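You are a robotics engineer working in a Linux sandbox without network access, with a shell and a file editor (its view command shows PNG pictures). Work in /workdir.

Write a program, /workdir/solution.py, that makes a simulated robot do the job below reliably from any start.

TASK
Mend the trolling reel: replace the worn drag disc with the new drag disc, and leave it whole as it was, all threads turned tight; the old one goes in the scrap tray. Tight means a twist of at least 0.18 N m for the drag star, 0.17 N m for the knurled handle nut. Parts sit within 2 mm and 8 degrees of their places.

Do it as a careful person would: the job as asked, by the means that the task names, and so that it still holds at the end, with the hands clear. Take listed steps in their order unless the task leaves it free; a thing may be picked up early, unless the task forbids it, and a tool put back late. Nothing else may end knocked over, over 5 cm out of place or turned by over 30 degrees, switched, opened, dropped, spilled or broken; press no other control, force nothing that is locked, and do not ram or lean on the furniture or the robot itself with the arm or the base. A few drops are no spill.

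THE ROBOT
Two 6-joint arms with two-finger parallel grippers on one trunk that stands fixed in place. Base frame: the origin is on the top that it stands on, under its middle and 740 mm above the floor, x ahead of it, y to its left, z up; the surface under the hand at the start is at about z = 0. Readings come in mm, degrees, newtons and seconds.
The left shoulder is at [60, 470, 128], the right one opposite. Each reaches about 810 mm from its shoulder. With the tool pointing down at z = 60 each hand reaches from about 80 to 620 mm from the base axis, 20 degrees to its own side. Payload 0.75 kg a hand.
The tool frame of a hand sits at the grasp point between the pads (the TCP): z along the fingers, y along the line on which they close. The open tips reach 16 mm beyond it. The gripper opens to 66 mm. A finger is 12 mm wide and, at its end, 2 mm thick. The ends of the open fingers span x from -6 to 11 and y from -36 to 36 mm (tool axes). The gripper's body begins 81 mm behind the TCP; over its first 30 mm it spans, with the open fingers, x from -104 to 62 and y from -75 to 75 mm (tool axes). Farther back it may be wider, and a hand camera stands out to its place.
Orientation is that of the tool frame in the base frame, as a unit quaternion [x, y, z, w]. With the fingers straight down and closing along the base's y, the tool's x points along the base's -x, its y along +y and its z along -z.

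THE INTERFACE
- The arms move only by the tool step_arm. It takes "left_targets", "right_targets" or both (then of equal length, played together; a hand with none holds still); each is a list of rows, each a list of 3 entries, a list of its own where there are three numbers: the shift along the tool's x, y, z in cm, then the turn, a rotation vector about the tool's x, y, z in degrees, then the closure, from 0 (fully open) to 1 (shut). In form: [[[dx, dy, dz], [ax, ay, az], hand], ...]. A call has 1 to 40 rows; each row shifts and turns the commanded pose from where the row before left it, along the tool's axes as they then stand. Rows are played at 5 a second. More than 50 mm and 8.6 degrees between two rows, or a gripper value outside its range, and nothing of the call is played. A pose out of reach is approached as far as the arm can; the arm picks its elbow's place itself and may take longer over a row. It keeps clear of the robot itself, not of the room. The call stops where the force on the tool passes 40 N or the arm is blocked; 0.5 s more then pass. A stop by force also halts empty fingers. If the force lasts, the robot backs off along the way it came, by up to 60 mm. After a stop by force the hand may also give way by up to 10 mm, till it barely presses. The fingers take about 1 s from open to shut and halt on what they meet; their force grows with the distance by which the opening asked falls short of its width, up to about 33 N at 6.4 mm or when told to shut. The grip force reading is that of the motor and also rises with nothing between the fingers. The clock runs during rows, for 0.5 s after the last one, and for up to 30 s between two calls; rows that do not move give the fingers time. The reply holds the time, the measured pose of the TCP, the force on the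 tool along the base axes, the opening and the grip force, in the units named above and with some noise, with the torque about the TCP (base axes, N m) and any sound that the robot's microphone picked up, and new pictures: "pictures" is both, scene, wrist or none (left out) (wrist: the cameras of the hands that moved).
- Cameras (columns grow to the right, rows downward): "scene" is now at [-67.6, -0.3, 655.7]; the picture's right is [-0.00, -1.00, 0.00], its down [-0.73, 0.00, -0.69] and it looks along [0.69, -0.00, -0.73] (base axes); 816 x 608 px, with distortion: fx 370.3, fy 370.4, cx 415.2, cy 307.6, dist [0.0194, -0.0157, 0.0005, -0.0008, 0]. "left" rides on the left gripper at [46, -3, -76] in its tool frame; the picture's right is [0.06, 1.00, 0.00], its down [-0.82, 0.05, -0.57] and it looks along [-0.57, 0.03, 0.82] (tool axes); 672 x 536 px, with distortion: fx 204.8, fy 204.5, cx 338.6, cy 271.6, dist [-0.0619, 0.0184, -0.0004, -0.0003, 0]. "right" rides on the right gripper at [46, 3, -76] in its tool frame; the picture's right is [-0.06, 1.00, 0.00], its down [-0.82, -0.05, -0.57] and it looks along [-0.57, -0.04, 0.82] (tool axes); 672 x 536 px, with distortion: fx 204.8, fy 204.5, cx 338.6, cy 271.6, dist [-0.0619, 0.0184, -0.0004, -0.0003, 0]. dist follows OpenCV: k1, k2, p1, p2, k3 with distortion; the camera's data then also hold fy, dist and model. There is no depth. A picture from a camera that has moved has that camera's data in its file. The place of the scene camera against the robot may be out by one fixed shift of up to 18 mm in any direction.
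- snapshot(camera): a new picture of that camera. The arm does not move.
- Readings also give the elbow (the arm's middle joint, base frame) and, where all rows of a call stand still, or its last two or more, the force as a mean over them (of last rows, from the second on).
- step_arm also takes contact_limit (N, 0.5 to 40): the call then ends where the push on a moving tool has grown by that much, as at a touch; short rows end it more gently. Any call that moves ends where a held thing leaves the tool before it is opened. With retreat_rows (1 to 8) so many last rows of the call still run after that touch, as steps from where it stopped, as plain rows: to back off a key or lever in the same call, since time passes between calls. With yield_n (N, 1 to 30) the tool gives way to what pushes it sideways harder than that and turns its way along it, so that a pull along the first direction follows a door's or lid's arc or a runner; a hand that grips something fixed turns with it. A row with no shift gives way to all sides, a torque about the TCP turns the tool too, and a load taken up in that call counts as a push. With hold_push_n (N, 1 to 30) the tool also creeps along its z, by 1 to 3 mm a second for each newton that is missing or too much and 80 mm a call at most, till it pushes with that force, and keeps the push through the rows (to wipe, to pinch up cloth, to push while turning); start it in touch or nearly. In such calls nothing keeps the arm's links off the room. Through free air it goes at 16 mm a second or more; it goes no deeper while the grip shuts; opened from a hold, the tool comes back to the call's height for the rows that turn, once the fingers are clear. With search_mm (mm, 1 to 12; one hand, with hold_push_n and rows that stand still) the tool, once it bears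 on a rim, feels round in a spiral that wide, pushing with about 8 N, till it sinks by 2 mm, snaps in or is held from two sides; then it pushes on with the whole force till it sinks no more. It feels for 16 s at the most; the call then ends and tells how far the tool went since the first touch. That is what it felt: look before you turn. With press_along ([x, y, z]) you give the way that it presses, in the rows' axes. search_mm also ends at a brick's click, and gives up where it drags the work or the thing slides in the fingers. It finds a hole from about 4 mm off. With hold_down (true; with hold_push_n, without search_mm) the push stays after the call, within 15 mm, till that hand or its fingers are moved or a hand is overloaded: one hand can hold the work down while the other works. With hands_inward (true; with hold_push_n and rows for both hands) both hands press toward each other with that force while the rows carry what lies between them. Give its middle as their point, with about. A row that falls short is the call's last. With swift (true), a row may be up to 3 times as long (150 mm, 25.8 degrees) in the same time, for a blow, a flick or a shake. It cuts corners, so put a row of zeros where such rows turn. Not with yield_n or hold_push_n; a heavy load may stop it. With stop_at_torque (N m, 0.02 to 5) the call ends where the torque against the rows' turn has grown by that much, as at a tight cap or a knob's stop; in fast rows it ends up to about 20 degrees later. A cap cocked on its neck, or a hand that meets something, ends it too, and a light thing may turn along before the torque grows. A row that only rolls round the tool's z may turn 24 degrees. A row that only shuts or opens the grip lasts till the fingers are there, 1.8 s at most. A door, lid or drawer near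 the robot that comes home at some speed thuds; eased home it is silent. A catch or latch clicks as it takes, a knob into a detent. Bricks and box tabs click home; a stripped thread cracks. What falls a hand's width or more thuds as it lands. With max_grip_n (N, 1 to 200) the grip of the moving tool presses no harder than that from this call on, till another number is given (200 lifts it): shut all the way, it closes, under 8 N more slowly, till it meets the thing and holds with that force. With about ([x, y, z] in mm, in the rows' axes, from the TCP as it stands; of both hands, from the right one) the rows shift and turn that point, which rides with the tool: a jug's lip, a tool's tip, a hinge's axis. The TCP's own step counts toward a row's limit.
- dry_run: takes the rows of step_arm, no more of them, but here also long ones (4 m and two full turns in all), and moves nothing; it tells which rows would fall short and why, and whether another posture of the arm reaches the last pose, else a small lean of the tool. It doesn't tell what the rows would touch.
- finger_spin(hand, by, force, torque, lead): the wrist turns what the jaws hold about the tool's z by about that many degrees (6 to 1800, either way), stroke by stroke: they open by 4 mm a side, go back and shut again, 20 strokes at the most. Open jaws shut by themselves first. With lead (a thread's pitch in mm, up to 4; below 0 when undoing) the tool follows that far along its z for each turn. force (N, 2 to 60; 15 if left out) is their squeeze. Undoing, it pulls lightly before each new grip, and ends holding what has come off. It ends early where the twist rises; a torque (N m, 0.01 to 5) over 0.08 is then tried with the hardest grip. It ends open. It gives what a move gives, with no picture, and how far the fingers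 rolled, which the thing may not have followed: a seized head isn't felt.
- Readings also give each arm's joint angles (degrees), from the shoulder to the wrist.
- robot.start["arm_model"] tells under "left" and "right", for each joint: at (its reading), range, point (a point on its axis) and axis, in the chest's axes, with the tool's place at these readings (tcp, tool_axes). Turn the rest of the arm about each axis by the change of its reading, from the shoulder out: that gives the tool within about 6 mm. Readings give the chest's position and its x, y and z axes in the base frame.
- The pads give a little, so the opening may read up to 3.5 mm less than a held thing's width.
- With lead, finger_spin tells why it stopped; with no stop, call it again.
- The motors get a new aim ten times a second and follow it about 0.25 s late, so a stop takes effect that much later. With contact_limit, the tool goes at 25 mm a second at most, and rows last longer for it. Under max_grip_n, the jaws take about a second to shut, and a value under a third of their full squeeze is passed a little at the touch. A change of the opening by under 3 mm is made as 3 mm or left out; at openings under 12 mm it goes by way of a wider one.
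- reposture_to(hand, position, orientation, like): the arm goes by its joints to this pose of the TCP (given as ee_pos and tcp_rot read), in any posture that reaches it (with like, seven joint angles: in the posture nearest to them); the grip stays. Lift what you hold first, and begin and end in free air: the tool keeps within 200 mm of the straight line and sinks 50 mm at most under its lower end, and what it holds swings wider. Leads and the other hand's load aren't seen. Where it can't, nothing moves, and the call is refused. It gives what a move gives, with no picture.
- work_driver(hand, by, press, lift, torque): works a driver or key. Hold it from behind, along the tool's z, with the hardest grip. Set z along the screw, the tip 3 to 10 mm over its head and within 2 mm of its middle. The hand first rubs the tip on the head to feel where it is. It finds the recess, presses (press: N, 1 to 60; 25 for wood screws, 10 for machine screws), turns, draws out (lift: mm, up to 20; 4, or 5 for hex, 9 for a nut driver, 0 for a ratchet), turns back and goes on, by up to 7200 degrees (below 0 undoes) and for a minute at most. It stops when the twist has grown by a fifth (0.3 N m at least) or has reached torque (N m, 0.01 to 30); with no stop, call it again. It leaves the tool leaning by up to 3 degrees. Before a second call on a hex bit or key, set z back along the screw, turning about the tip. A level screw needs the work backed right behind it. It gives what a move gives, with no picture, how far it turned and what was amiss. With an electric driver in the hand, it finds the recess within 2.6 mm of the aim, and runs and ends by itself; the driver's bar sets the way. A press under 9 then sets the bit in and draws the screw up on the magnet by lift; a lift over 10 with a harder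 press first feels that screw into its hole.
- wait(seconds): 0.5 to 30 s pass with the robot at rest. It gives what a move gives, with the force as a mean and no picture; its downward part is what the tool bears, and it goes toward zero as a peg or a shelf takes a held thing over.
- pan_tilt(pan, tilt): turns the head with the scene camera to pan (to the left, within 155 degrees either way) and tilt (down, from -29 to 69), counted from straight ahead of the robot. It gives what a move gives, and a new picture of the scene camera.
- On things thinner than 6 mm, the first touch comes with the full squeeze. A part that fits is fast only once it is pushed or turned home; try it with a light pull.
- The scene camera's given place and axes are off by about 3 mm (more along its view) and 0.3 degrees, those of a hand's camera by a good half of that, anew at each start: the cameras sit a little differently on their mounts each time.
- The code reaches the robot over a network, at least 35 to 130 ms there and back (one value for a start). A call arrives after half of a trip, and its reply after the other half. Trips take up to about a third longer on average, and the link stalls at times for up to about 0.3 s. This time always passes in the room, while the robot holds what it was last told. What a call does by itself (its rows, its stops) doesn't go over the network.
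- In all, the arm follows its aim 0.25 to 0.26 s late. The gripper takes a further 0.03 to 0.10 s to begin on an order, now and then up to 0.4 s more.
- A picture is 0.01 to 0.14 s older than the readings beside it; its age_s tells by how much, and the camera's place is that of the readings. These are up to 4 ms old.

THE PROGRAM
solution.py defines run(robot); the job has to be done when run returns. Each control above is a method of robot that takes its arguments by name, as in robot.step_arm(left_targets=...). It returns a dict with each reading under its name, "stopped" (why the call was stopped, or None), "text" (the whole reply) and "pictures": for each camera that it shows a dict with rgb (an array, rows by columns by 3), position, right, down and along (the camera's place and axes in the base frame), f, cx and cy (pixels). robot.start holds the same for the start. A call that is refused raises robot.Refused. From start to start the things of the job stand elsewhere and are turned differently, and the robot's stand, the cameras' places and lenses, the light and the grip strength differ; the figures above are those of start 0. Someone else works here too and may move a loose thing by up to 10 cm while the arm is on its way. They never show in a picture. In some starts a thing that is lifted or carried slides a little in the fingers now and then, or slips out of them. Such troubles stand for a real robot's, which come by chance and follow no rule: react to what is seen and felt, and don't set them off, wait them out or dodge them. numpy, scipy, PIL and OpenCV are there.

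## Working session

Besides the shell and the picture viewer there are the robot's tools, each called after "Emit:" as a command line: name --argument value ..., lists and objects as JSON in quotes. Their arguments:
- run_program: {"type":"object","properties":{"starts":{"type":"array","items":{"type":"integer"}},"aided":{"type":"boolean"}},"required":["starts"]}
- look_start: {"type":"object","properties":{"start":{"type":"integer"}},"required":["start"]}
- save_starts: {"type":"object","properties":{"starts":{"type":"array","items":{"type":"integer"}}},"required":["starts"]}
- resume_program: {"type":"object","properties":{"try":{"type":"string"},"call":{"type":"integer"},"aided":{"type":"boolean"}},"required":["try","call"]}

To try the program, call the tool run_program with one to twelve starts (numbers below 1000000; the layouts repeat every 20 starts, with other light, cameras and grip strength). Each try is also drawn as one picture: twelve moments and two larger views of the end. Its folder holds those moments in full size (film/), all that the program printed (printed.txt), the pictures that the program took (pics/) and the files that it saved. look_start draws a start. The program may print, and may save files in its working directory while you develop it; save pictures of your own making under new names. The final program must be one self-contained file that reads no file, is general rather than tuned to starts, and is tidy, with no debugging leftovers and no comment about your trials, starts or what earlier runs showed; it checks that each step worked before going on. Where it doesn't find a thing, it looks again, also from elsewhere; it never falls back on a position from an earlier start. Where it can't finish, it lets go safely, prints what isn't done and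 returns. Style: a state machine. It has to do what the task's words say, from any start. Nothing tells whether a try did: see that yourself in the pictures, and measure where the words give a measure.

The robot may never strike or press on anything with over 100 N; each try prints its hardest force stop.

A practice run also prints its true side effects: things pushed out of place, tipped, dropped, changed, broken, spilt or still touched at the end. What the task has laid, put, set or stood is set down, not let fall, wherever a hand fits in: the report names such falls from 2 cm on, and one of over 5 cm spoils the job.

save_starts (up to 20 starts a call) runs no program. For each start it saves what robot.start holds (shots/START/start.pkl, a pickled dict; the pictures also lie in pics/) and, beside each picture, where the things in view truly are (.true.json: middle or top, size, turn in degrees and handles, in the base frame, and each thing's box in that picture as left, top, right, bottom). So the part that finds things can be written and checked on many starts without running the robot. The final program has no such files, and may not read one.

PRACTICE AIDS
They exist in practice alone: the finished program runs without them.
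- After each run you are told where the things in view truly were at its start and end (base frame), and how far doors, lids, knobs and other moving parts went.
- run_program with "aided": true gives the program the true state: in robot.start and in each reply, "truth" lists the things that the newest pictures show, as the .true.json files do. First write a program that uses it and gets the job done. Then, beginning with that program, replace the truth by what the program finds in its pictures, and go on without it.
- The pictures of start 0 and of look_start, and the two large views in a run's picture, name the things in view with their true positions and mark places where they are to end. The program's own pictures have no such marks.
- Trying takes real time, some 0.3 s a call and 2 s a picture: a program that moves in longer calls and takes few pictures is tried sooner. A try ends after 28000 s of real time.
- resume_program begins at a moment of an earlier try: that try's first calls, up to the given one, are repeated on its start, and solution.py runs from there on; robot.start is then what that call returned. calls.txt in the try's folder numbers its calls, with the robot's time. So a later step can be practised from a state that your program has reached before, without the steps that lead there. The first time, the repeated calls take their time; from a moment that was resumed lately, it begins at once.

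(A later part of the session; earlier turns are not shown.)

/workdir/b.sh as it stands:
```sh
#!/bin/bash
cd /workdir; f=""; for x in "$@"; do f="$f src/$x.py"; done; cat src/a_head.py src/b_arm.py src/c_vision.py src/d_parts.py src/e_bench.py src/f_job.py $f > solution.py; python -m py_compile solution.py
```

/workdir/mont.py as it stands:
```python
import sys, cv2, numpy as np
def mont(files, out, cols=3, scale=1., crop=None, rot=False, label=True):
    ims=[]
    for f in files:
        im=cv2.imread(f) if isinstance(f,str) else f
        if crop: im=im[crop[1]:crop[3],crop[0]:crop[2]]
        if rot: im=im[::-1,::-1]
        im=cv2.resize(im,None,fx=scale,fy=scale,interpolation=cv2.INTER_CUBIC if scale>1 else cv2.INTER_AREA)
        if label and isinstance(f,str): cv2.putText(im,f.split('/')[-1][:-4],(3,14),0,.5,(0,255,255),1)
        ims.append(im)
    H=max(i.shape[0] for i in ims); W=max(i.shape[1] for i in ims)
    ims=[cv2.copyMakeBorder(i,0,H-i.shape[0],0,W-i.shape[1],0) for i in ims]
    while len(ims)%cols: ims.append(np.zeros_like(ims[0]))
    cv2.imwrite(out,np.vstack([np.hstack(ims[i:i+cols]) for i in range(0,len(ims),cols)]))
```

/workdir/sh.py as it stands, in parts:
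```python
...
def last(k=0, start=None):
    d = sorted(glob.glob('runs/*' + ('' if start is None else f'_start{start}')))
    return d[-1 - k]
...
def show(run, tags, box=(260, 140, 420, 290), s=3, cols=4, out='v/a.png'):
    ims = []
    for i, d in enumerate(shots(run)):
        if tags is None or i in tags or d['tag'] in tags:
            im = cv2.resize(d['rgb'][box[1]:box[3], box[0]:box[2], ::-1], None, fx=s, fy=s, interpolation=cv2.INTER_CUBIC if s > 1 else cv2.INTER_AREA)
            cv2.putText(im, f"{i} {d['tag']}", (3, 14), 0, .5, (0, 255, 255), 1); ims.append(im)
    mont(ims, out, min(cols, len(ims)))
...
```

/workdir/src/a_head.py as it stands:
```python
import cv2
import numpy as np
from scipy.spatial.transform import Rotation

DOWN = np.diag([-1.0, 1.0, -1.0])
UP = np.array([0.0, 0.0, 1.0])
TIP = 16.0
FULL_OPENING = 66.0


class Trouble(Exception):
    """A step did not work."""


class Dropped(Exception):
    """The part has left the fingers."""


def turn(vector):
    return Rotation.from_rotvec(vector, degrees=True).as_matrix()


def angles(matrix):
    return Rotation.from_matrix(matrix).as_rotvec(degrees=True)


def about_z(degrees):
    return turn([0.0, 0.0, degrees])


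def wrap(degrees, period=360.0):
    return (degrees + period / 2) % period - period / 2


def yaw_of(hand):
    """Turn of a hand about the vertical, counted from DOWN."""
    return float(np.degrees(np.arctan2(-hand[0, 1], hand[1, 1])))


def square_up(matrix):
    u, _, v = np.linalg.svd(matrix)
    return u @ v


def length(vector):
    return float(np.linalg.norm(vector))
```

```bash
cd /workdir; cat src/d_parts.py src/e_bench.py src/z_debug.py; cat sh.py
```

```text
# ---------------------------------------------------------------- the loose parts


def tints(c):
    r, g, b = c[..., 0], c[..., 1], c[..., 2]
    total, span = r + g + b + 1e-3, c.max(-1) - c.min(-1)
    return {"red": (r > 0.46 * total) & (g - b < 0.25 * (r - b)),
            "yellow": (r - b > 0.1 * total) & (g - b > 0.55 * (r - b)),
            "orange": (r - b > 0.14 * total) & (g - b > 0.25 * (r - b)) & (g - b < 0.65 * (r - b)) & (total > 1.2),
            "blue": b - r > 0.1 * total,
            "dull": (total < 1.9) & (span < 0.12 * total + 0.03) & (b - r < 0.05 * total),
            "plain": (span < 0.14 * total + 0.03) & (total > 0.6)}


class Part:
    """A loose part, in its own frame: the origin is the middle of its underside.

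    seat: height of that underside on the reel; tips: height of the fingertips above it in a grip;
    width: the gripper's reading on it; period: the turn after which it looks the same (0 if round).
    """

    def __init__(self, name, tint, seat, height, reach, width, tips, solids=(), rims=(), face=None, period=0):
        self.name, self.tint, self.seat, self.height, self.reach = name, tint, seat, height, reach
        self.width, self.tips, self.period = width, tips, period
        self.solids, self.rims, self.face = solids, list(rims), face
        self.opening = min(FULL_OPENING, width + 17)
        self.pad, self.turns, self.proof = 3.0, 0.0, 1.0 if period else 1.25

    def chain(self, view, p, rot, gap=2.0):
        """The edges that the view would show of the part at this pose, in the part's frame."""
        camera = rot.T @ (view.p - p), rot.T @ view.rot
        return np.vstack([silhouette(view, solid, camera, gap) for solid in self.solids] + self.rims), camera

    def fit(self, view, p, rot, spread, reaches=(3, 2, 1.5)):
        """Fits the edges, from a pose near by; gives the pose and the share of edges that were found."""
        pivot, x = p + rot[:, 2] * self.height / 2, np.zeros(6)

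        def pose(x):
            return pivot + x[:3] + turn(x[3:]) @ (p - pivot), turn(x[3:]) @ rot

        for reach in reaches:
            chain, camera = self.chain(view, *pose(x))
            points, pixels, normals = traced_edges(view, chain, camera)
            shown = view.shows(pixels)
            if shown.sum() < max(12, 0.35 * len(pixels)):
                return p, rot, 0.0
            points, pixels, normals = points[shown], pixels[shown], normals[shown]
            offsets, change = sharpest_edges(view, pixels, normals, reach)
            edges, weight = pixels + normals * offsets[:, None], np.clip(change / 0.04, 0, 1)

            def residual(x):
                at, axes = pose(x)
                return ((view.project(points @ axes.T + at) - edges) * normals).sum(1) * weight

            x, _, errors = robust_fit(residual, spread, reach / 3, x)
        return *pose(x), float(((abs(errors) < 0.7 * weight) & (change > 0.02)).mean())

    def has_tint(self, view, p, rot):
        pixels = view.project(self.face @ rot.T + p)
        return view.shows(pixels).any() and tints(view.sample(pixels[None])[0])[self.tint][view.shows(pixels)].mean() > 0.45

    def locate(self, view, middle, radius, yaw=None, spread=(10, 10, 1.0, 0.3, 0.3)):
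        """The pose of the part, lying at the height of `middle` and within the radius of it; or None."""
        yaws = np.arange(0, self.period or 1, 5) if yaw is None or not self.period else yaw + np.arange(-15, 16, 5)
        best, found = self.proof, None
        for score, p, rot in self.candidates(view, middle, radius, yaws)[:4]:
            p, rot, share = self.fit(view, p, rot, [*spread, 8 if self.period else 0.01])
            if score + share > best and self.has_tint(view, p, rot):
                best, found = score + share, (p, rot)
        return found

    def body(self, p, rot):
        return np.vstack([*self.solids, *(rim[:, :3] for rim in self.rims)]) @ rot.T + p

    def candidates(self, view, middle, radius, yaws):
        """Upright poses within the radius where the picture's edges run as the part's would, the best first."""
        level, found = middle[2] + self.face[0, 2], []
        steps = np.arange(-np.ceil((radius - 26) / 50), (radius + 24) / 50) * 50.0
        for tile in (middle + [dx, dy, 0] for dx in steps for dy in steps if np.hypot(dx, dy) < radius + 30):
            if (tile - view.p) @ view.rot[:, 2] < 0.4 * length(tile - view.p):
                continue
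            gap = max(0.5, 0.8 * length(tile - view.p) / view.matrix[0, 0])
            half, span = int((self.reach + self.height) / gap) + 2, int(min(radius, 26) / gap) + 1
            axis = np.arange(-half - span, half + span + 1) * gap
            grid = np.stack([*np.meshgrid(tile[0] + axis, tile[1] + axis), np.full((len(axis),) * 2, level)], -1)
            pixels = view.project(grid)
            free = (view.sample(pixels, view.free) > 0.99).astype(np.float32)
            patch = view.sample(pixels)
            if free.mean() < 0.2 or (tints(patch)[self.tint] * free).sum() * gap ** 2 < 0.4 * self.reach ** 2:
                continue
            field = edge_field(patch) * free[..., None]
            best = (0.0,)
            for yaw in yaws:
                rot = about_z(yaw)
                chain = self.chain(view, tile, rot)[0]
                ends = [(chain[:, :3] + k * chain[:, 3:]) @ rot.T + tile - view.p for k in (0, 0.05)]
                flat, ahead = (view.p[:2] + e[:, :2] * (level - view.p[2]) / e[:, 2:] - tile[:2] for e in ends)
                twice = 2 * np.arctan2(*(ahead - flat).T[::-1])
                cells = np.clip(np.round(flat / gap).astype(int) + half, 0, 2 * half)
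                stamp = np.zeros((2 * half + 1, 2 * half + 1, 3), np.float32)
                np.add.at(stamp, (cells[:, 1], cells[:, 0]), np.c_[-np.cos(twice), -np.sin(twice), np.ones(len(twice))])
                count = cv2.matchTemplate(free, stamp[..., 2].copy(), cv2.TM_CCORR)
                score = cv2.matchTemplate(field, stamp[..., :2].copy(), cv2.TM_CCORR) / np.maximum(count, 0.6 * len(twice) + 1)
                _, value, _, cell = cv2.minMaxLoc(score)
                if value > best[0]:
                    best = value, tile + np.r_[(np.array(cell) - span) * gap, 0], rot
            if best[0] > 0.2:
                found.append(best)
        return sorted(found, key=lambda entry: -entry[0])


def edge_field(patch):
    """Per pixel, the doubled angle of the colour gradient, as a vector of length up to one."""
    patch = cv2.GaussianBlur(np.sqrt(np.minimum(patch, 1.6) + 0.05), (0, 0), 0.8)
    gx, gy = (cv2.Sobel(patch, cv2.CV_32F, i, 1 - i, scale=1 / 8) for i in (1, 0))
    xx, yy, xy = ((a * b).mean(-1) for a, b in ((gx, gx), (gy, gy), (gx, gy)))
    return np.stack([xx - yy, 2 * xy], -1) / (xx + yy + 0.015 ** 2)[..., None]


def round_part(name, tint, seat, profiles, hole, width, tips, face):
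    height = profiles[-1][-1][1]
    rims = [trace(ring(hole, height, n=28), 2.0)] if hole else []
    return Part(name, tint, seat, height, profiles[0][0][0], width, tips,
                [lathe(profile, n=40) for profile in profiles], rims, ring(*face, n=24))


STAR_ARM = [(9.6, -5.5), (25.6, -3.6), (28.3, 0.0), (25.6, 3.6)]
STAR_RIM = [about_z(60 * k) @ [x, y, 9.0] for k in range(6) for x, y in STAR_ARM]
CRANK_RIMS = [trace([(x0, y, 6.0), (x1, y, 6.0)], 2.0, False) for x0, x1 in ((-40, -15), (15, 40)) for y in (-6.4, 6.4)]
CRANK_RIMS += [trace([(-x, -y, 7.0), (x, -y, 7.0), (x, y, 7.0), (-x, y, 7.0)], 1.0, margin=1.0) for x, y in ((11, 9.2), (4.2, 3.5))]
CRANK_KNOBS = [lathe([(3.0, 7.0), (8.3, 25.0), (7.0, 30.0)], (x, 0.0), 20) for x in (-51.5, 51.5)]

NUT = round_part("handle nut", "yellow", 152.0, [[(12.3, 0.0), (12.3, 12.0), (9.5, 16.0)]], 0, 23.5, 2.5, (7.0, 16.0))
CRANK = Part("crank", "plain", 145.0, 30.0, 60.0, 17.8, 0.8, CRANK_KNOBS, CRANK_RIMS,
             block((-35, -25, -8, 8, 25, 35), (-3.0, 3.0), (7.0,)), 180)
STAR = Part("drag star", "plain", 134.0, 9.0, 28.5, 39.0, 0.8, (),
            [trace(STAR_RIM, 1.5, margin=0.7), trace(ring(5.4, 9.0, n=20), 2.0)], ring(15.0, 9.0, n=6), 60)
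SPACER = round_part("spacer sleeve", "plain", 122.0, [[(9.0, 0.0), (9.0, 12.0)]], 5.5, 16.8, 1.0, (7.2, 12.0))
SPRING = round_part("spring stack", "blue", 114.0, [[(12.0, 0.0), (12.0, 8.0)]], 5.5, 22.8, 0.5, (8.7, 8.0))
COVER = round_part("gear cover", "red", 88.0, [[(27.0, 0.0), (27.0, 20.0), (25.0, 22.0)]], 9.7, 52.8, 6.0, (17.0, 22.0))
PLATE = round_part("pressure plate", "plain", 102.0, [[(18.7, 0.0), (18.7, 4.0)], [(9.0, 4.0), (9.0, 12.0)]],
                   5.5, 16.8, 5.0, (14.0, 4.0))
WORN = round_part("worn disc", "dull", 96.0, [[(18.8, 0.0), (18.8, 6.0)]], 5.3, 36.5, 0.8, (12.0, 6.0))
NEW = round_part("new disc", "orange", 96.0, [[(18.8, 0.0), (18.8, 6.0)]], 5.3, 36.5, 0.0, (12.0, 6.0))

TRAY_RIM = np.vstack([ring(9.0, 22.0, (46 * x, 46 * y), 16)[4 * k:4 * k + 5 if k < 3 else None]
                      for k, (x, y) in enumerate(((1, 1), (-1, 1), (-1, -1), (1, -1)))])
TRAY = Part("scrap tray", "blue", 0.0, 22.0, 76.0, 0.0, 0.0, [np.vstack([TRAY_RIM, TRAY_RIM * [0.92, 0.92, 0]])], (),
            block((-50, 0, 50), (-50, 50), (20.0,)), 90)
STAND = round_part("stand", "plain", 0.0, [[(24.0, 0.0), (24.0, 16.0)]], 0, 0.0, 0.0, (22.0, 3.0))
TRAY_FLOOR, STAND_TOP = 4.0, 16.0

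NUT.pad, NUT.turns, NUT.opening = 0.5, 6.3, 37.0
STAR.turns, STAR.opening = 3.0, FULL_OPENING
ABOVE_THE_DISC = [PLATE, COVER, SPRING, SPACER, STAR, CRANK, NUT]


# ---------------------------------------------------------------- room to move

CRUISE = 205.0
FINGER_GIRTH = np.array([(-55, -25, 35, 42), (-40, -16, 25, 25), (-20, -10, 19, 10), (0, -6, 13, 5), (TIP, -3, 9, 2.5)])
GRIPPER_BODY = np.vstack([block(np.linspace(30, 66, 4), np.linspace(-25, 25, 4), (-60,)),
                          block(np.linspace(-104, 62, 11), np.linspace(-75, 75, 10), (-81,))])


def hand_shape(width):
    """Points on the underside of the hand, in the tool frame."""
    points = [GRIPPER_BODY]
    for z in np.linspace(-55, TIP, 10):
        back, front, thickness = (np.interp(z, FINGER_GIRTH[:, 0], FINGER_GIRTH[:, k]) for k in (1, 2, 3))
        sideways = width / 2 + np.array([0, thickness / 2, thickness])
        points.append(block(np.linspace(back, front, 3), np.r_[sideways, -sideways], (z,)))
    return np.vstack(points)


def heading(rot):
    return float(np.degrees(np.arctan2(rot[1, 0], rot[0, 0])))


class Bench:
    """What is known of where things are: the reel, the parts on its shaft, and the things that lie about."""

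    def __init__(self, reel):
        self.reel = reel
        self.fitted = [WORN] + ABOVE_THE_DISC
        self.lying = {}

    def obstacles(self, but=()):
        """Upright boxes with round corners: x, y, yaw, half length, half width, corner radius, height."""
        top = max([96.0] + [part.seat + part.height for part in self.fitted if part not in (CRANK, NUT)])
        boxes = [(36.5, 0, 85, 70.5, 0, 10), (36.5, 0, 12, 92, 0, 10), (*CAGE, 0, 0, 55, 88), (88, 0, 20, 64, 0, 66),
                 (0, 0, 0, 0, 29, top), (0, 0, 0, 0, 13, 168 if NUT in self.fitted else SHAFT_TOP)]
        boxes += [(0, 0, 0, 51, 12, KNOB_TOP)] * (CRANK in self.fitted)
        rows = [(*self.reel.place([x, y, 0])[:2], self.reel.yaw, *size) for x, y, *size in boxes]
        for part, (p, rot) in self.lying.items():
            size = {CRANK: (51, 0, 10), TRAY: (46, 46, 9)}.get(part, (0, 0, part.reach))
            rows += [(*p[:2], heading(rot), *size, part.body(p, rot)[:, 2].max())] * (part not in but)
        return np.array(rows + [(0, 0, 0, 0, 0, 65, 700), (60, 470, 0, 0, 0, 105, 40), (60, -470, 0, 0, 0, 105, 40)])

    def clearance(self, points, but=()):
        boxes = self.obstacles(but)
        dx, dy = points[:, :1] - boxes[:, 0], points[:, 1:2] - boxes[:, 1]
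        c, s = np.cos(np.radians(boxes[:, 2])), np.sin(np.radians(boxes[:, 2]))
        along, across = abs(c * dx + s * dy) - boxes[:, 3], abs(c * dy - s * dx) - boxes[:, 4]
        beside = np.hypot(np.maximum(along, 0), np.maximum(across, 0)) - boxes[:, 5]
        return float(np.maximum(beside, points[:, 2:] - boxes[:, 6]).min())

    def room(self, shape, p, yaw, but=()):
        return self.clearance(shape @ (about_z(yaw) @ DOWN).T + p, but)

    def room_along(self, shape, route):
        least = np.inf
        for (p0, yaw0), (p1, yaw1) in zip(route, route[1:]):
            n = int(max(length(p1 - p0) / 10, abs(yaw1 - yaw0) / 8)) + 2
            least = min([least] + [self.room(shape, p0 + f * (p1 - p0), yaw0 + f * (yaw1 - yaw0)) for f in np.linspace(0, 1, n)])
        return least




# ================= debug hooks
import pickle, time, traceback, os
np.set_printoptions(precision=1, suppress=True, linewidth=220)
LOG = open('log.txt', 'w'); SHOTS = []; TRUTH = {}; CFG = dict(resume=None, state=None, stop=None)
NAMES = {'handle nut': 'knurled handle nut', 'crank': 'crank handle', 'spring stack': 'drag spring stack', 'worn disc': 'worn drag disc', 'new disc': 'new drag disc', 'stand': 'white stand'}
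PARTS = {p.name: p for p in list(globals().values()) if isinstance(p, Part)}
def log(*a): print(*a, file=LOG, flush=True)
class Proxy:
    def __init__(s, robot): s.r = robot; s.n = 0; s.start = robot.start; s.Refused = robot.Refused; s.t = 0
    def __getattr__(s, k):
        f = getattr(s.r, k)
        def g(*a, **kw):
            s.n += 1
            r = f(*a, **kw); s.t = r.get('time', s.t)
            odd = [l for l in r['text'].split('\n') if not l.startswith(('right_', 'left_', 'chest', 'head', 'time', 'left joints', 'right joints')) and k != 'snapshot' and 'changed by as much' not in l]
            if odd: log('    TEXT', s.n, odd)
            if 'pictures' in r and r['pictures']:
                for t in r.get('truth') or []:
                    if 'centre' in t:
                        o = TRUTH.get(t['name']); TRUTH[t['name']] = t
                        if o and np.abs(np.subtract(o['centre'], t['centre'])).max() > 3 and not (JOB.part and NAMES.get(JOB.part.name, JOB.part.name) == t['name']): log('    MOVED', t['name'], o['centre'], t['centre'])
            return r
        return g
def truth(part):
    t = TRUTH.get(NAMES.get(part.name, part.name))
    return '' if t is None else 'true [%g %g %g] yaw %g tilt %g' % (*(np.array(t['centre'][:2]) + SHIFT), t['foot_top_z'][0], t['yaw'], t['tilt'])
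SHIFT = np.zeros(2)
def st(a):
    p, R = a.pose()
    return 'p %s lean %s yaw %.1f w %.1f f %s tw %.2f%s' % (p, R[:2, 2] * 57.3, a.yaw(), a.width, a.force, a.twist, ' STOP' if a.reply['stopped'] else '')
def hook(cls, name, after):
    f = getattr(cls, name)
    def g(self, *a, **k):
        r = f(self, *a, **k); after(self, r, *a, **k); return r
    setattr(cls, name, g)
def shot(job, v, *a, **k):
    a = job.arm
    SHOTS.append(dict(tag='%d %s %s' % (job.robot.n, STATE, job.part.name.split()[0] if job.part else ''), rgb=v.rgb, position=v.p, right=v.rot[:, 0], down=v.rot[:, 1], along=v.rot[:, 2], f=v.matrix[0, 0], fy=v.matrix[1, 1], cx=v.matrix[0, 2], cy=v.matrix[1, 2], dist=v.dist, hand=a.pose(), width=a.width, q=a.q, mount=a.calibration.mounted(), truth=dict(TRUTH), side=a.side, reel=(job.bench.reel.foot, job.bench.reel.yaw), load=a.load and a.load.name, hold=a.hold, part=job.part and job.part.name))
hook(Job, 'look', shot)
def fitlog(reel, r, view, p, rough=False):
    if r is not None:
        dR = r[1] @ view.rot.T; e = r[0] + dR @ (p - view.p) - p
        log('    reel #%d at' % len(SHOTS), p - reel.foot, 'innov', e, angles(dR), 'sd %.1f' % np.sqrt(np.trace(r[2][:3, :3])))
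hook(Reel, 'fit', fitlog)
SCORES = []
hook(Part, 'candidates', lambda s, r, *a, **k: SCORES.__setitem__(slice(None), ['%.2f' % c[0] for c in r[:4]] + ['|']))
hook(Part, 'fit', lambda s, r, *a, **k: SCORES.append('%.2f' % r[2]))
hook(Part, 'locate', lambda s, r, view, middle, radius, *a, **k: log('    locate #%d' % (len(SHOTS) - 1), s.name, 'r', radius, *(('at', r[0], 'off', r[0] - middle, 'rot', angles(r[1])) if r else ('NONE',)), *SCORES, truth(s)))
hook(Job, 'inspect_load', lambda s, r, *a: log('    hold', s.arm.hold[0], angles(DOWN @ s.arm.hold[1])))
hook(Job, 'close_on', lambda s, r, part, p, rot: log('  close', r, 'err', s.arm.pose()[0] - grip_point(part, p, s.arm.yaw()), st(s.arm)))
hook(Job, 'lower', lambda s, r, p, *a, **k: log('  lower above %.1f' % r, 'err', s.arm.held()[0] - p, st(s.arm)))
hook(Job, 'comes_away', lambda s, r: log('  pull', r, st(s.arm)))
hook(Arm, 'roll', lambda s, r, deg, *a, **k: s.load and log('  roll %.0f' % deg, st(s)))
def flat(o, seen):
    if isinstance(o, Proxy): return ('__robot',)
    if isinstance(o, Part): return ('__part', o.name)
    if type(o).__module__ == Arm.__module__ and not isinstance(o, type):
        if id(o) in seen: return ('__ref', id(o))
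        seen.add(id(o)); return ('__obj', type(o).__name__, id(o), {k: flat(v, seen) for k, v in o.__dict__.items() if k != 'reply'})
    if isinstance(o, dict): return ('__dict', type(o).__name__, [(flat(k, seen), flat(v, seen)) for k, v in o.items()])
    if isinstance(o, (list, tuple)): return ('__seq', type(o).__name__, [flat(v, seen) for v in o])
    return o
def unflat(o, robot, made):
    if not isinstance(o, tuple): return o
    u = lambda v: unflat(v, robot, made)
    if o[0] == '__robot': return robot
    if o[0] == '__part': return PARTS[o[1]]
    if o[0] == '__ref': return made[o[1]]
    if o[0] == '__obj':
        x = made[o[2]] = globals()[o[1]].__new__(globals()[o[1]]); x.__dict__.update({k: u(v) for k, v in o[3].items()}); return x
    if o[0] == '__dict':
        import collections
        return (collections.Counter if o[1] == 'Counter' else dict)({u(k): u(v) for k, v in o[2]})
    return dict(list=list, tuple=tuple)[o[1]](u(v) for v in o[2])
STATE = ''; JOB = None
class Halt(BaseException): pass
def state_hook(name):
    f = getattr(Job, name)
    def g(self):
        global STATE
        STATE = name
        if name not in ('decide', 'route'):
            log('== %s %s [%s] call %d t %.0f' % (name, self.part.name if self.part else '', self.arm.side if self.arm else '', self.robot.n, self.robot.t))
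            os.makedirs('ck', exist_ok=True); pickle.dump((name, flat(self, set())), open('ck/%d.pkl' % self.robot.n, 'wb'))
            if self.bench and 'knurled handle nut' in START: SHIFT[:] = self.bench.reel.foot[:2] - START['knurled handle nut']['centre'][:2]
            if CFG['stop'] and CFG['stop'](self, name): raise Halt
        try: return f(self)
        except (Trouble, Dropped) as e:
            log('  RAISED', repr(e), st(self.arm) if self.arm else ''); raise
    setattr(Job, name, g)
def run(robot):
    global JOB, START
    for n in list(vars(Job)):
        if n in 'survey decide take_off route park hand_over scrap fetch put_on screw finish search give_up regrip inspect'.split(): state_hook(n)
    robot = Proxy(robot)
    START = {t['name']: t for t in robot.start.get('truth') or [] if 'centre' in t}; TRUTH.update(START)
    try:
        if CFG['resume']:
            path, n = CFG['resume']; state, o = pickle.load(open('/workdir/runs/%s/ck/%d.pkl' % (path, n), 'rb')); robot.n = n
            START = {t['name']: t for t in pickle.load(open('/workdir/shots/%d/start.pkl' % (int(path.split('start')[1]) % 20), 'rb')).get('truth') or [] if 'centre' in t}
            JOB = unflat(o, robot, {})
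            for a in JOB.arms: a.read(robot.start)
            JOB.run(CFG['state'] or state)
        else:
            JOB = Job(robot); JOB.run()
    except Halt: pass
    except Exception: log(traceback.format_exc()); print(traceback.format_exc()[-400:])
    finally:
        log('END call', robot.n, 't', robot.t); pickle.dump(SHOTS, open('shots.pkl', 'wb'))
import sys, glob, pickle, cv2, numpy as np
from mont import mont
def last(k=0, start=None):
    d = sorted(glob.glob('runs/*' + ('' if start is None else f'_start{start}')))
    return d[-1 - k]
def shots(run): return pickle.load(open(run + '/shots.pkl', 'rb'))
def show(run, tags, box=(260, 140, 420, 290), s=3, cols=4, out='v/a.png'):
    ims = []
    for i, d in enumerate(shots(run)):
        if tags is None or i in tags or d['tag'] in tags:
            im = cv2.resize(d['rgb'][box[1]:box[3], box[0]:box[2], ::-1], None, fx=s, fy=s, interpolation=cv2.INTER_CUBIC if s > 1 else cv2.INTER_AREA)
            cv2.putText(im, f"{i} {d['tag']}", (3, 14), 0, .5, (0, 255, 255), 1); ims.append(im)
    mont(ims, out, min(cols, len(ims)))
import importlib.util, os
def lib():
    ns = {}
    exec(''.join(open(f'/workdir/src/{n}.py').read() for n in ('a_head', 'b_arm', 'c_vision', 'd_parts', 'e_bench', 'f_job')), ns)
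    return ns
def overlay(L, d, curves, box, s=6, pose=None, gamma=1.):
    v = L['View'](d)
    im = cv2.resize(d['rgb'][box[1]:box[3], box[0]:box[2], ::-1], None, fx=s, fy=s, interpolation=cv2.INTER_CUBIC)
    if gamma != 1: im = (255 * (im / 255.) ** gamma).astype(np.uint8)
    for c in curves:
        px = (v.project(c, pose) - box[:2] + .5) * s - .5
        for x, y in px: cv2.circle(im, (int(round(x)), int(round(y))), 1, (0, 255, 0), -1)
    return im
def rect(v, c, z, half, res=.2, gamma=.7, grid=5):
    hx, hy = half
    xs = np.arange(-hx, hx, res); ys = np.arange(-hy, hy, res)
    P = np.stack([*np.meshgrid(c[0] + xs, c[1] - ys), np.full((len(ys), len(xs)), z)], -1)
    im = cv2.remap(v.rgb[:, :, ::-1].copy(), *v.project(P).astype(np.float32).transpose(2, 0, 1), cv2.INTER_CUBIC)
    im = (255 * (im / 255.) ** gamma).astype(np.uint8)
    if grid:
        for gx in range(-int(hx // grid) * grid, int(hx) + 1, grid):
            for gy in range(-int(hy // grid) * grid, int(hy) + 1, grid):
                cv2.circle(im, (int((gx + hx) / res), int((gy + hy) / res)), 2 if gx == 0 or gy == 0 else 1, (0, 255, 0), -1)
    return im
```

```bash
cd /workdir; ./b.sh z_debug; ls runs
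```

```text
002_start0
003_start0
003_start19
003_start5
004_start0
005_start0
006_start0
007_start0
008_start0
009_start0
```

Emit:
run_program --starts '[0]' --aided true

```text
start 0: the program ran to its end; ended at 393 s after 252 calls; force stops 0; side effects: none; picture: runs/010_start0/film.png
truly, at the start (base frame, mm): new drag disc middle [262.0, 64.0, 19.0], turned -88.0 degrees; drag spring stack middle [300.0, 200.0, 118.0], turned -90.0 degrees; crank handle middle [300.0, 200.0, 160.0], turned -90.0 degrees; gear cover middle [300.0, 200.0, 99.0], turned -90.0 degrees; drag star middle [300.0, 200.0, 138.0], turned -90.0 degrees; knurled handle nut middle [300.0, 200.0, 160.0], turned -90.0 degrees; scrap tray top [372.0, -72.0, 4.0], turned -106.0 degrees; white stand middle [262.0, 64.0, 8.0], turned -88.0 degrees; leaflet middle [613.0, 183.0, 133.0], turned -98.0 degrees
truly, at the end (base frame, mm): main gear middle [300.0, 200.0, 92.0], turned -90.0 degrees; new drag disc middle [262.0, 64.0, 19.0], turned -88.0 degrees; pressure plate middle [262.0, 523.0, 6.0], turned -92.0 degrees; drag spring stack middle [352.0, 417.0, 4.0], turned -91.0 degrees; spacer sleeve middle [340.0, 347.0, 6.0], turned -91.0 degrees; crank handle middle [260.0, 396.0, 15.0], turned 0.0 degrees; gear cover middle [332.0, 485.0, 11.0], turned -90.0 degrees; drag star middle [259.0, 454.0, 5.0], turned 180.0 degrees; knurled handle nut middle [261.0, 346.0, 8.0], turned -131.0 degrees; worn drag disc middle [300.0, 200.0, 99.0], turned -90.0 degrees; scrap tray top [372.0, -72.0, 4.0], turned -106.0 degrees
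45, in park
    return self.set_aside(spots, [self.arm])
           ~~~~~~~~~~~~~~^^^^^^^^^^^^^^^^^^^
  File "solution.py", line 1275, in set_aside
    self.set_down(spot, yaw)
    ~~~~~~~~~~~~~^^^^^^^^^^^
  File "solution.py", line 1292, in set_down
    raise Trouble("the %s does not lie where it was set down" % part.name)
<run_path>.Trouble: the pressure plate does not lie where it was set down
```

```bash
cd /workdir; cat runs/010_start0/log.txt | cut -c1-220
```

```text
== survey  [] call 0 t 0
    locate #-1 new disc r 420 at [263.1  80.5  16.1] off [-36.9  80.5   0.1] rot [ 0.  0. -0.] 0.77 0.54 0.51 0.47 | 0.99 0.99 0.57 0.53 true [262 64 16] yaw -88 tilt 0
    locate #-1 scrap tray r 420 at [373.3 -55.1  -2.4] off [ 73.3 -55.1  -2.4] rot [ 0.4  0.6 73.8] 0.87 0.84 0.42 0.30 | 0.89 0.89 0.61 0.39 
    reel #0 at [  0.3  -0.2 243.9] innov [-4.4 11.8  1.4] [-0.3 -1.4 -2.3] sd 1.2
    reel #1 at [  2.2   1.1 219.7] innov [ 1.8  1.  -0.7] [ 0.   0.1 -0.1] sd 1.0
    reel #2 at [-48.   92.6 220.3] innov [0.1 1.7 0.7] [ 0.1 -0.   0. ] sd 2.2
    reel #3 at [-105.4   11.9  232.6] innov [ 1.2 -0.3  1.9] [0.1 0.8 0.1] sd 2.5
    reel #4 at [-44.1 -54.  221.8] innov [0.5 0.  1.1] [ 0.   0.1 -0. ] sd 2.1
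    reel #5 at [ -0.5  -0.8 215.6] innov [ 1.  -0.7 -0. ] [ 0.2  0.2 -0. ] sd 1.0
    reel #6 at [-130.7   82.8  177.7] innov [-1.3  0.9  1.3] [-0.2 -0.  -0.3] sd 2.1
== take_off handle nut [left] call 16 t 28
    reel #7 at [ -0.3  -0.4 205.5] innov [-1.1  0.3  0.3] [-0.1 -0.3 -0.1] sd 0.8
  close True err [-0.   0.8 -0.7] p [295.9 217.  169.8] lean [-0.3  0.3] yaw -206.9 w 23.4 f [-1.9  0.4  2.3] tw -0.06
  roll 320 p [296.4 217.8 170.4] lean [-0.3  0.3] yaw 112.4 w 22.8 f [-0.8  0.9  2.7] tw 0.13
  pull False p [296.3 217.9 170.5] lean [-0.1  0.1] yaw 112.7 w 22.8 f [ 6.  -8.3  1.9] tw -0.15
  close True err [-0.6  1.  -0.9] p [295.3 217.3 170.5] lean [-0.2  0.4] yaw -207.0 w 23.1 f [-0.8  1.   2.5] tw -0.04
  roll 320 p [296.4 217.9 171.4] lean [-0.4  0.4] yaw 112.6 w 23.1 f [ 2.  -0.9  3.5] tw 0.12
  pull False p [296.3 218.  171.4] lean [-0.2  0.1] yaw 113.0 w 23.1 f [ 7.4 -6.6  1.5] tw -0.08
  close True err [ 0.8  0.3 -1. ] p [296.8 216.5 171.3] lean [-0.   0.3] yaw -207.0 w 23.4 f [ 2.9 -1.9  5.4] tw 0.11
  roll 320 p [296.7 216.4 171.8] lean [-0.   0.3] yaw 112.9 w 23.1 f [-2.9  3.8 -2.2] tw 0.15
  pull False p [296.7 216.5 171.8] lean [-0.   0.2] yaw 112.9 w 23.1 f [ 7.5 -9.4  1.2] tw -0.08
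  close True err [0.1 0.6 0.5] p [296.1 216.9 173.6] lean [ 0. -0.] yaw -206.9 w 23.8 f [-4.2  5.8 -1.2] tw 0.05
  roll 320 p [296.7 217.3 174.3] lean [0.  0.3] yaw 113.1 w 23.8 f [-0.6  3.6  0.2] tw 0.11
  pull False p [296.8 217.3 174.3] lean [-0.   0.2] yaw 113.0 w 23.8 f [ 7.8 -9.   0.6] tw 0.05
  close True err [-0.   0.6  1. ] p [295.9 216.8 175.1] lean [ 0.1 -0.1] yaw -207.1 w 23.8 f [-1.  -0.   4.7] tw -0.09
  roll 320 p [296.3 217.4 175.6] lean [ 0.1 -0.1] yaw 112.2 w 23.8 f [-1.8  2.6  2.2] tw 0.16
  pull False p [296.4 217.3 175.7] lean [-0.2  0.3] yaw 112.6 w 23.8 f [-6.4  6.1 -4.9] tw -0.11
  close True err [-0.4  1.   0.8] p [295.5 217.2 175.7] lean [-0.2  0.3] yaw -206.8 w 24.1 f [ 2.7 -2.8  2.8] tw 0.14
  roll 320 p [296.5 217.8 176.7] lean [-0.3  0.1] yaw 113.1 w 24.1 f [ 1.  -0.4  1.1] tw 0.14
  pull False p [296.5 217.8 176.6] lean [-0.1  0. ] yaw 113.5 w 24.1 f [ 4.4 -4.1 -3.7] tw -0.14
  close True err [0.5 0.3 0.7] p [296.5 216.5 176.5] lean [0.1 0. ] yaw -206.9 w 23.8 f [-6.   7.3 -1.5] tw 0.02
  roll 320 p [296.9 216.4 176.7] lean [0.  0.2] yaw 112.4 w 23.8 f [-2.6  3.4 -0.8] tw 0.09
  pull True p [296.8 216.4 184.4] lean [-0.   0.1] yaw 112.8 w 23.8 f [-1.  -0.4 -6.4] tw -0.10
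== park handle nut [left] call 82 t 141
    locate #9 handle nut r 12 at [258.3 364.8  73.5] off [0.7 0.1 1.8] rot [ 0.2 -1.   0. ] 0.71 | 1.00 true [257.4 362 71] yaw -131 tilt 1
    hold [-0.6  0.1 17.3] [ 0.5 -1.2  0.1]
  lower above 1.7 err [-1.3  0.1  1.7] p [258.2 366.   19. ] lean [ 0. -0.] yaw 0.1 w 23.8 f [ 0.9  0.1 15.5] tw -0.10
    locate #10 handle nut r 15 at [258.  365.3   2.4] off [-0.4 -0.7  2.4] rot [-0. -0. -0.] 0.83 | 0.99 true [257.4 362 0] yaw -131 tilt 0
== take_off crank [left] call 90 t 152
    reel #11 at [  1.6  -2.6 205. ] innov [ 1.2 -0.2 -0.5] [-0.   0.3  0. ] sd 0.9
    reel #12 at [ -0.   -3.4 168. ] innov [ 0.6 -0.2 -0.6] [-0.   0.1  0.1] sd 0.6
  close True err [0.4 0.3 0.3] p [296.8 213.3 162.1] lean [0.1 0.1] yaw -90.1 w 17.8 f [ 6.7 -6.3  0.6] tw -0.14
== park crank [left] call 105 t 170
    locate #13 crank r 12 at [255.9 413.8  68.7] off [-0.5  0.2  0.5] rot [-1.   1.7  0.4] 0.68 | 0.61 true [255.4 411 66] yaw 0 tilt 1
    hold [ 3.1  0.2 16.6] [-0.7  1.2  0.1]
  lower above 0.7 err [-2.2 -0.9  0.7] p [261.  415.   17.2] lean [-0.  -0.2] yaw 0.2 w 17.8 f [-1.2  2.8 -0.6] tw 0.08 STOP
    locate #14 crank r 15 at [256.7 415.5   1.1] off [-1.1  0.2  1.1] rot [0.1 1.1 0.1] 0.80 | 0.67 true [256.4 412 0] yaw 0 tilt 0
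== take_off drag star [left] call 113 t 182
    reel #15 at [  7.   -0.2 205. ] innov [-0.9  0.2  0.3] [-0.1 -0.4 -0. ] sd 0.7
    reel #16 at [ -2.5  -1.2 157.1] innov [ 0.7 -0.1 -0.3] [-0.   0.3  0. ] sd 0.6
  close True err [ 1.2  0.3 -0.8] p [295.  214.8 150. ] lean [0.1 0.1] yaw -150.2 w 40.6 f [ 3.1 -2.8  4.7] tw -0.12
  roll 263 p [296.5 219.  151. ] lean [-0.   0.2] yaw 112.1 w 40.3 f [ 5.8 -4.5  7.1] tw 0.11
  pull False p [296.4 219.  151. ] lean [-0.1  0.2] yaw 111.9 w 40.3 f [ 2.7 -5.3 -1.9] tw 0.15
  close True err [ 1.  -0.   0.4] p [294.4 216.4 151.9] lean [0.2 0.4] yaw -187.5 w 39.9 f [ 4.6 -4.6 -2.8] tw 0.01
  roll 300 p [296.2 218.9 153.2] lean [-0.2  0.3] yaw 112.1 w 39.6 f [ 9.9 -8.2  0.4] tw 0.12
  pull False p [296.2 219.  153.3] lean [ 0.  -0.1] yaw 112.1 w 39.6 f [ 7.3 -8.6  2. ] tw -0.07
  close True err [1.  0.3 1.3] p [294.5 216.6 153.6] lean [ 0.1 -0.4] yaw -186.7 w 39.6 f [ 4.5 -5.1 -0.7] tw 0.04
  roll 300 p [296.2 218.9 154.9] lean [ 0.1 -0.1] yaw 113.2 w 39.3 f [ 6.8 -8.2  2.2] tw 0.14
  pull False p [296.2 219.  155. ] lean [-0.   0.1] yaw 113.3 w 39.3 f [-6.6  4.  -0.6] tw -0.21
  close True err [ 1.1 -0.   1. ] p [294.5 216.4 154.2] lean [-0.2  0.5] yaw -187.4 w 39.6 f [ 6.3 -6.2 -1.3] tw -0.10
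  roll 300 p [296.2 218.4 155.7] lean [-0.4  0.5] yaw 112.3 w 39.3 f [ 7.5 -7.5  1. ] tw 0.11
  pull True p [296.2 218.6 163.1] lean [-0.3  0.2] yaw 112.4 w 39.3 f [-0.5 -0.1 -6.1] tw -0.09
== park drag star [left] call 152 t 262
    locate #17 drag star r 12 at [255.  474.5  68.4] off [-0.9  0.8 -0.8] rot [  6.9   0.5 179.7] 0.75 | 0.84 true [254.4 471 65] yaw -180 tilt 2
    hold [ 3.1 -0.3 18.6] [  -3.8   -2.1 -120.7]
  lower above 1.1 err [-2.  -1.4  1.1] p [259.9 472.1  19.7] lean [-0.2 -0.2] yaw -60.1 w 39.3 f [-1.3  0.6  3.2] tw 0.01 STOP
    reel #18 at [-37.  256.5  47.5] innov [-1.8 -3.5 -8. ] [-2.  -0.1  0.8] sd 5.0
    locate #18 drag star r 15 at [256.8 472.2  -0.8] off [-0.8 -2.2 -0.8] rot [ -0.2   0.1 179.5] 0.63 | 0.72 true [255.4 470 0] yaw 180 tilt 0
== take_off spacer sleeve [left] call 160 t 275
    reel #19 at [  7.1   1.5 203.6] innov [-1.  -0.6 -0. ] [ 0.1 -0.2  0. ] sd 0.8
    reel #20 at [  2.9   0.3 145.1] innov [-0.7  0.1  0.3] [ 0.  -0.4 -0.1] sd 0.4
  close True err [-0.1  0.4  0.1] p [299.3 216.4 139.1] lean [0.  0.2] yaw -0.1 w 16.8 f [-1.7  0.9 -0.5] tw -0.06
== park spacer sleeve [left] call 176 t 294
    reel #21 at [ 45.9 148.6  86.6] innov [ 0.6 -6.7 -0.6] [ 2.8  1.4 -0.4] sd 4.1
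    locate #21 spacer sleeve r 12 at [340.4 364.5  68.3] off [ 1.9  0.3 -2.1] rot [0.6 1.2 0. ] 0.63 | 0.92 true [338.4 363 69] yaw -91 tilt 0
    hold [ 1.   0.3 19.3] [0.5 1.1 0.3]
  lower above -1.6 err [-0.8 -0.1 -1.6] p [340.3 365.5  17.7] lean [-0.  0.] yaw 0.1 w 16.8 f [-6.6  2.8  7.2] tw -0.16
    locate #22 spacer sleeve r 15 at [338.6 364.9  -1. ] off [-0.4 -0.2 -1. ] rot [ 0.1  0.1 -0. ] 0.89 | 0.97 true [336.4 363 0] yaw -91 tilt 0
== take_off spring stack [left] call 185 t 305
    reel #23 at [  4.5  -0.8 203.1] innov [-0.5 -0.1  0.2] [ 0.  -0.2 -0.1] sd 0.8
    reel #24 at [  4.   -0.4 137.4] innov [-0.2 -0.2  0.3] [-0.  -0.1 -0. ] sd 0.4
  close True err [-0.1  0.  -0. ] p [299.3 216.  130.5] lean [-0.1 -0. ] yaw 0.1 w 22.8 f [ 0.1 -0.6  4.6] tw -0.04
== park spring stack [left] call 198 t 322
    locate #25 spring stack r 12 at [349.  433.6  69.5] off [1.  0.2 0.5] rot [-0.1  0.   0. ] 0.83 | 0.90 true [348.4 431 68] yaw -91 tilt 0
    hold [ 1.9  0.2 15.9] [-0.  -0.1  0.1]
  lower above 1.5 err [-0.4 -0.3  1.5] p [351.5 435.5  17.4] lean [-0.  -0.1] yaw 0.2 w 22.8 f [ 0.  -0.7 12. ] tw -0.05
    locate #26 spring stack r 15 at [349.5 436.    0.5] off [0.4 0.4 0.5] rot [ 0.  0. -0.] 0.83 | 0.92 true [348.4 433 0] yaw -91 tilt 0
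== take_off gear cover [left] call 206 t 333
    reel #27 at [  6.   -0.3 203.1] innov [-0.5 -0.1  0.1] [ 0.1 -0.   0. ] sd 0.8
    reel #28 at [  2.9  -0.3 116.2] innov [ 0.2 -0.2 -0.2] [ 0. -0.  0.] sd 0.3
    TEXT 219 ['heard: pop']
  close True err [ 0.5 -0.5  1.9] p [299.9 215.5 111.9] lean [ 0.1 -0.1] yaw -0.0 w 52.8 f [-1.7  0.7 -1.4] tw -0.07
== park gear cover [left] call 220 t 352
    locate #29 gear cover r 12 at [330.1 503.   69.4] off [1.7 0.2 1.3] rot [-0.2 -0.  -0. ] 0.94 | 0.93 true [329.4 500 68] yaw -91 tilt 1
    hold [ 1.8  0.2 22.6] [-0.1 -0.6  0.5]
  lower above 0.1 err [ 0.  -1.3  0.1] p [331.8 504.5  22.7] lean [-0. -0.] yaw 0.0 w 52.8 f [-0.2 -1.2 11.9] tw 0.05
    locate #30 gear cover r 15 at [329.7 504.    0.3] off [-0.2 -0.1  0.3] rot [ 0.  -0.1  0. ] 0.94 | 0.94 true [328.4 501 0] yaw -90 tilt 0
== take_off pressure plate [left] call 229 t 364
    reel #31 at [  5.5  -0.5 203.9] innov [-0.4 -0.  -0.1] [ 0.  -0.1  0. ] sd 0.8
    reel #32 at [  3.3  -0.2 128.9] innov [-0.2 -0.1  0.3] [-0.  -0.1 -0. ] sd 0.4
  close True err [-0.1  0.1  0.4] p [299.3 216.1 123.4] lean [-0.   0.1] yaw 0.3 w 16.8 f [-0.1  1.4 -1.7] tw 0.08
== park pressure plate [left] call 244 t 382
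    locate #33 pressure plate r 12 at [259.4 541.7  67.7] off [0.6 0.1 1. ] rot [-0.5  1.3  0. ] 0.68 | 0.88 true [259.4 539 65] yaw -93 tilt 1
    hold [ 2.2  0.1 20.5] [-0.1  0.4  0.4]
  lower above 1.1 err [-0.4 -2.1  1.1] p [261.8 543.9  21.5] lean [ 0.  -0.2] yaw 0.2 w 16.8 f [-0.2 -2.6 15.2] tw -0.07
    locate #34 pressure plate r 15 NONE 0.45 | 0.55 true [258.4 539 0] yaw -92 tilt 0
  RAISED Trouble('the pressure plate does not lie where it was set down') p [260.8 542.3  56.8] lean [-0.1  0. ] yaw 0.2 w 33.7 f [-1.4  0.4 -6. ] tw -0.08
Traceback (most recent call last):
  File "solution.py", line 1504, in run
    JOB = Job(robot); JOB.run()
                      ~~~~~~~^^
  File "solution.py", line 994, in run
    state = getattr(self, state)()
  File "solution.py", line 1486, in g
    try: return f(self)
                ~^^^^^^
  File "solution.py", line 1245, in park
    return self.set_aside(spots, [self.arm])
           ~~~~~~~~~~~~~~^^^^^^^^^^^^^^^^^^^
  File "solution.py", line 1275, in set_aside
    self.set_down(spot, yaw)
    ~~~~~~~~~~~~~^^^^^^^^^^^
  File "solution.py", line 1292, in set_down
    raise Trouble("the %s does not lie where it was set down" % part.name)
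<run_path>.Trouble: the pressure plate does not lie where it was set down

END call 252 t 393.0
```

View /workdir/runs/010_start0/film.png

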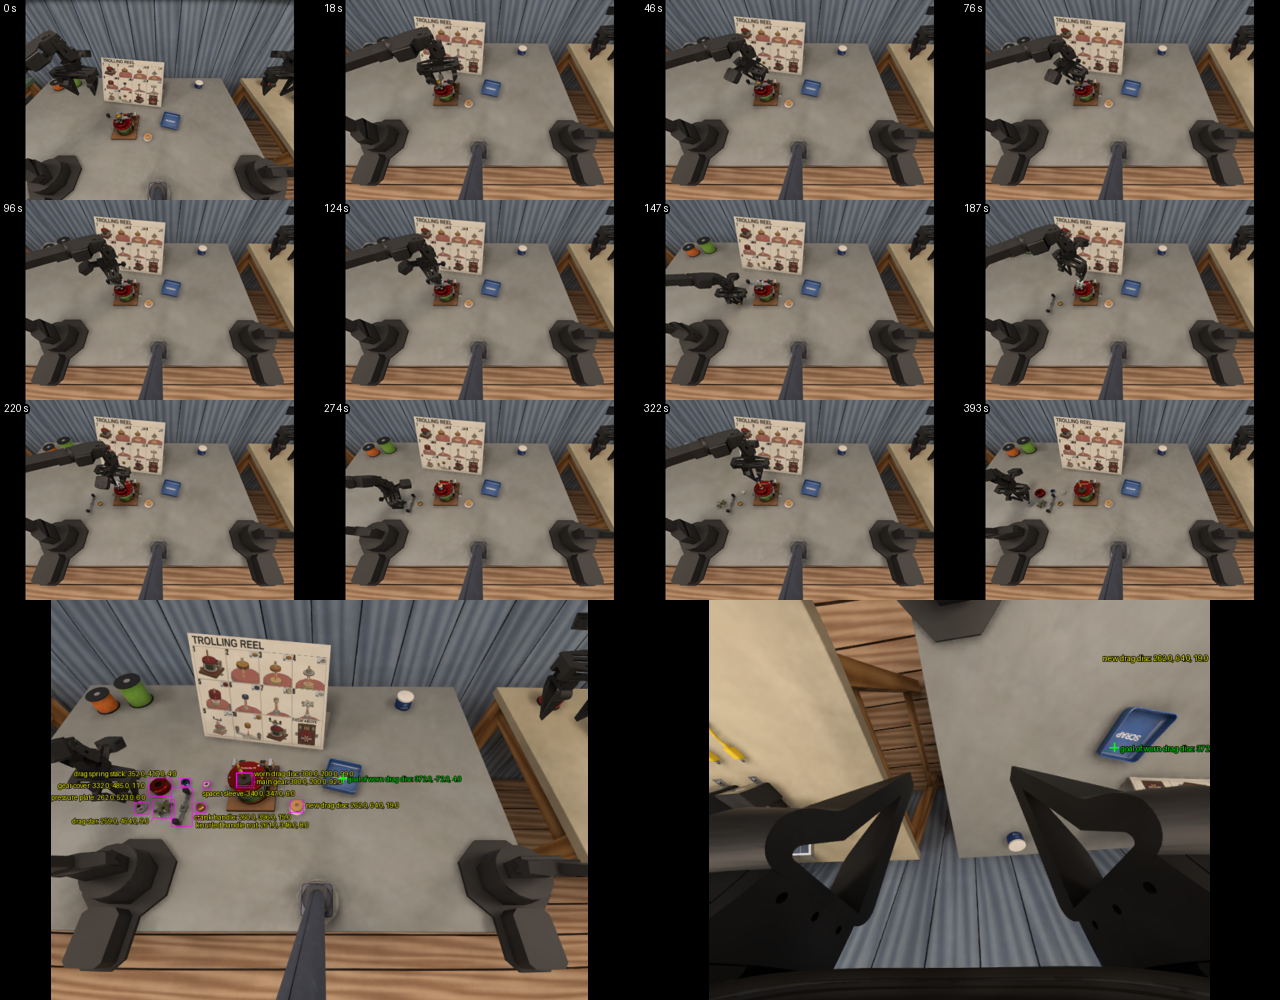

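```bash
cd /workdir; python -c "
from sh import *
show(last(), [33,34,18,30], box=(220,100,460,330), s=2.6, cols=2)"
```

```text
(no output)
```

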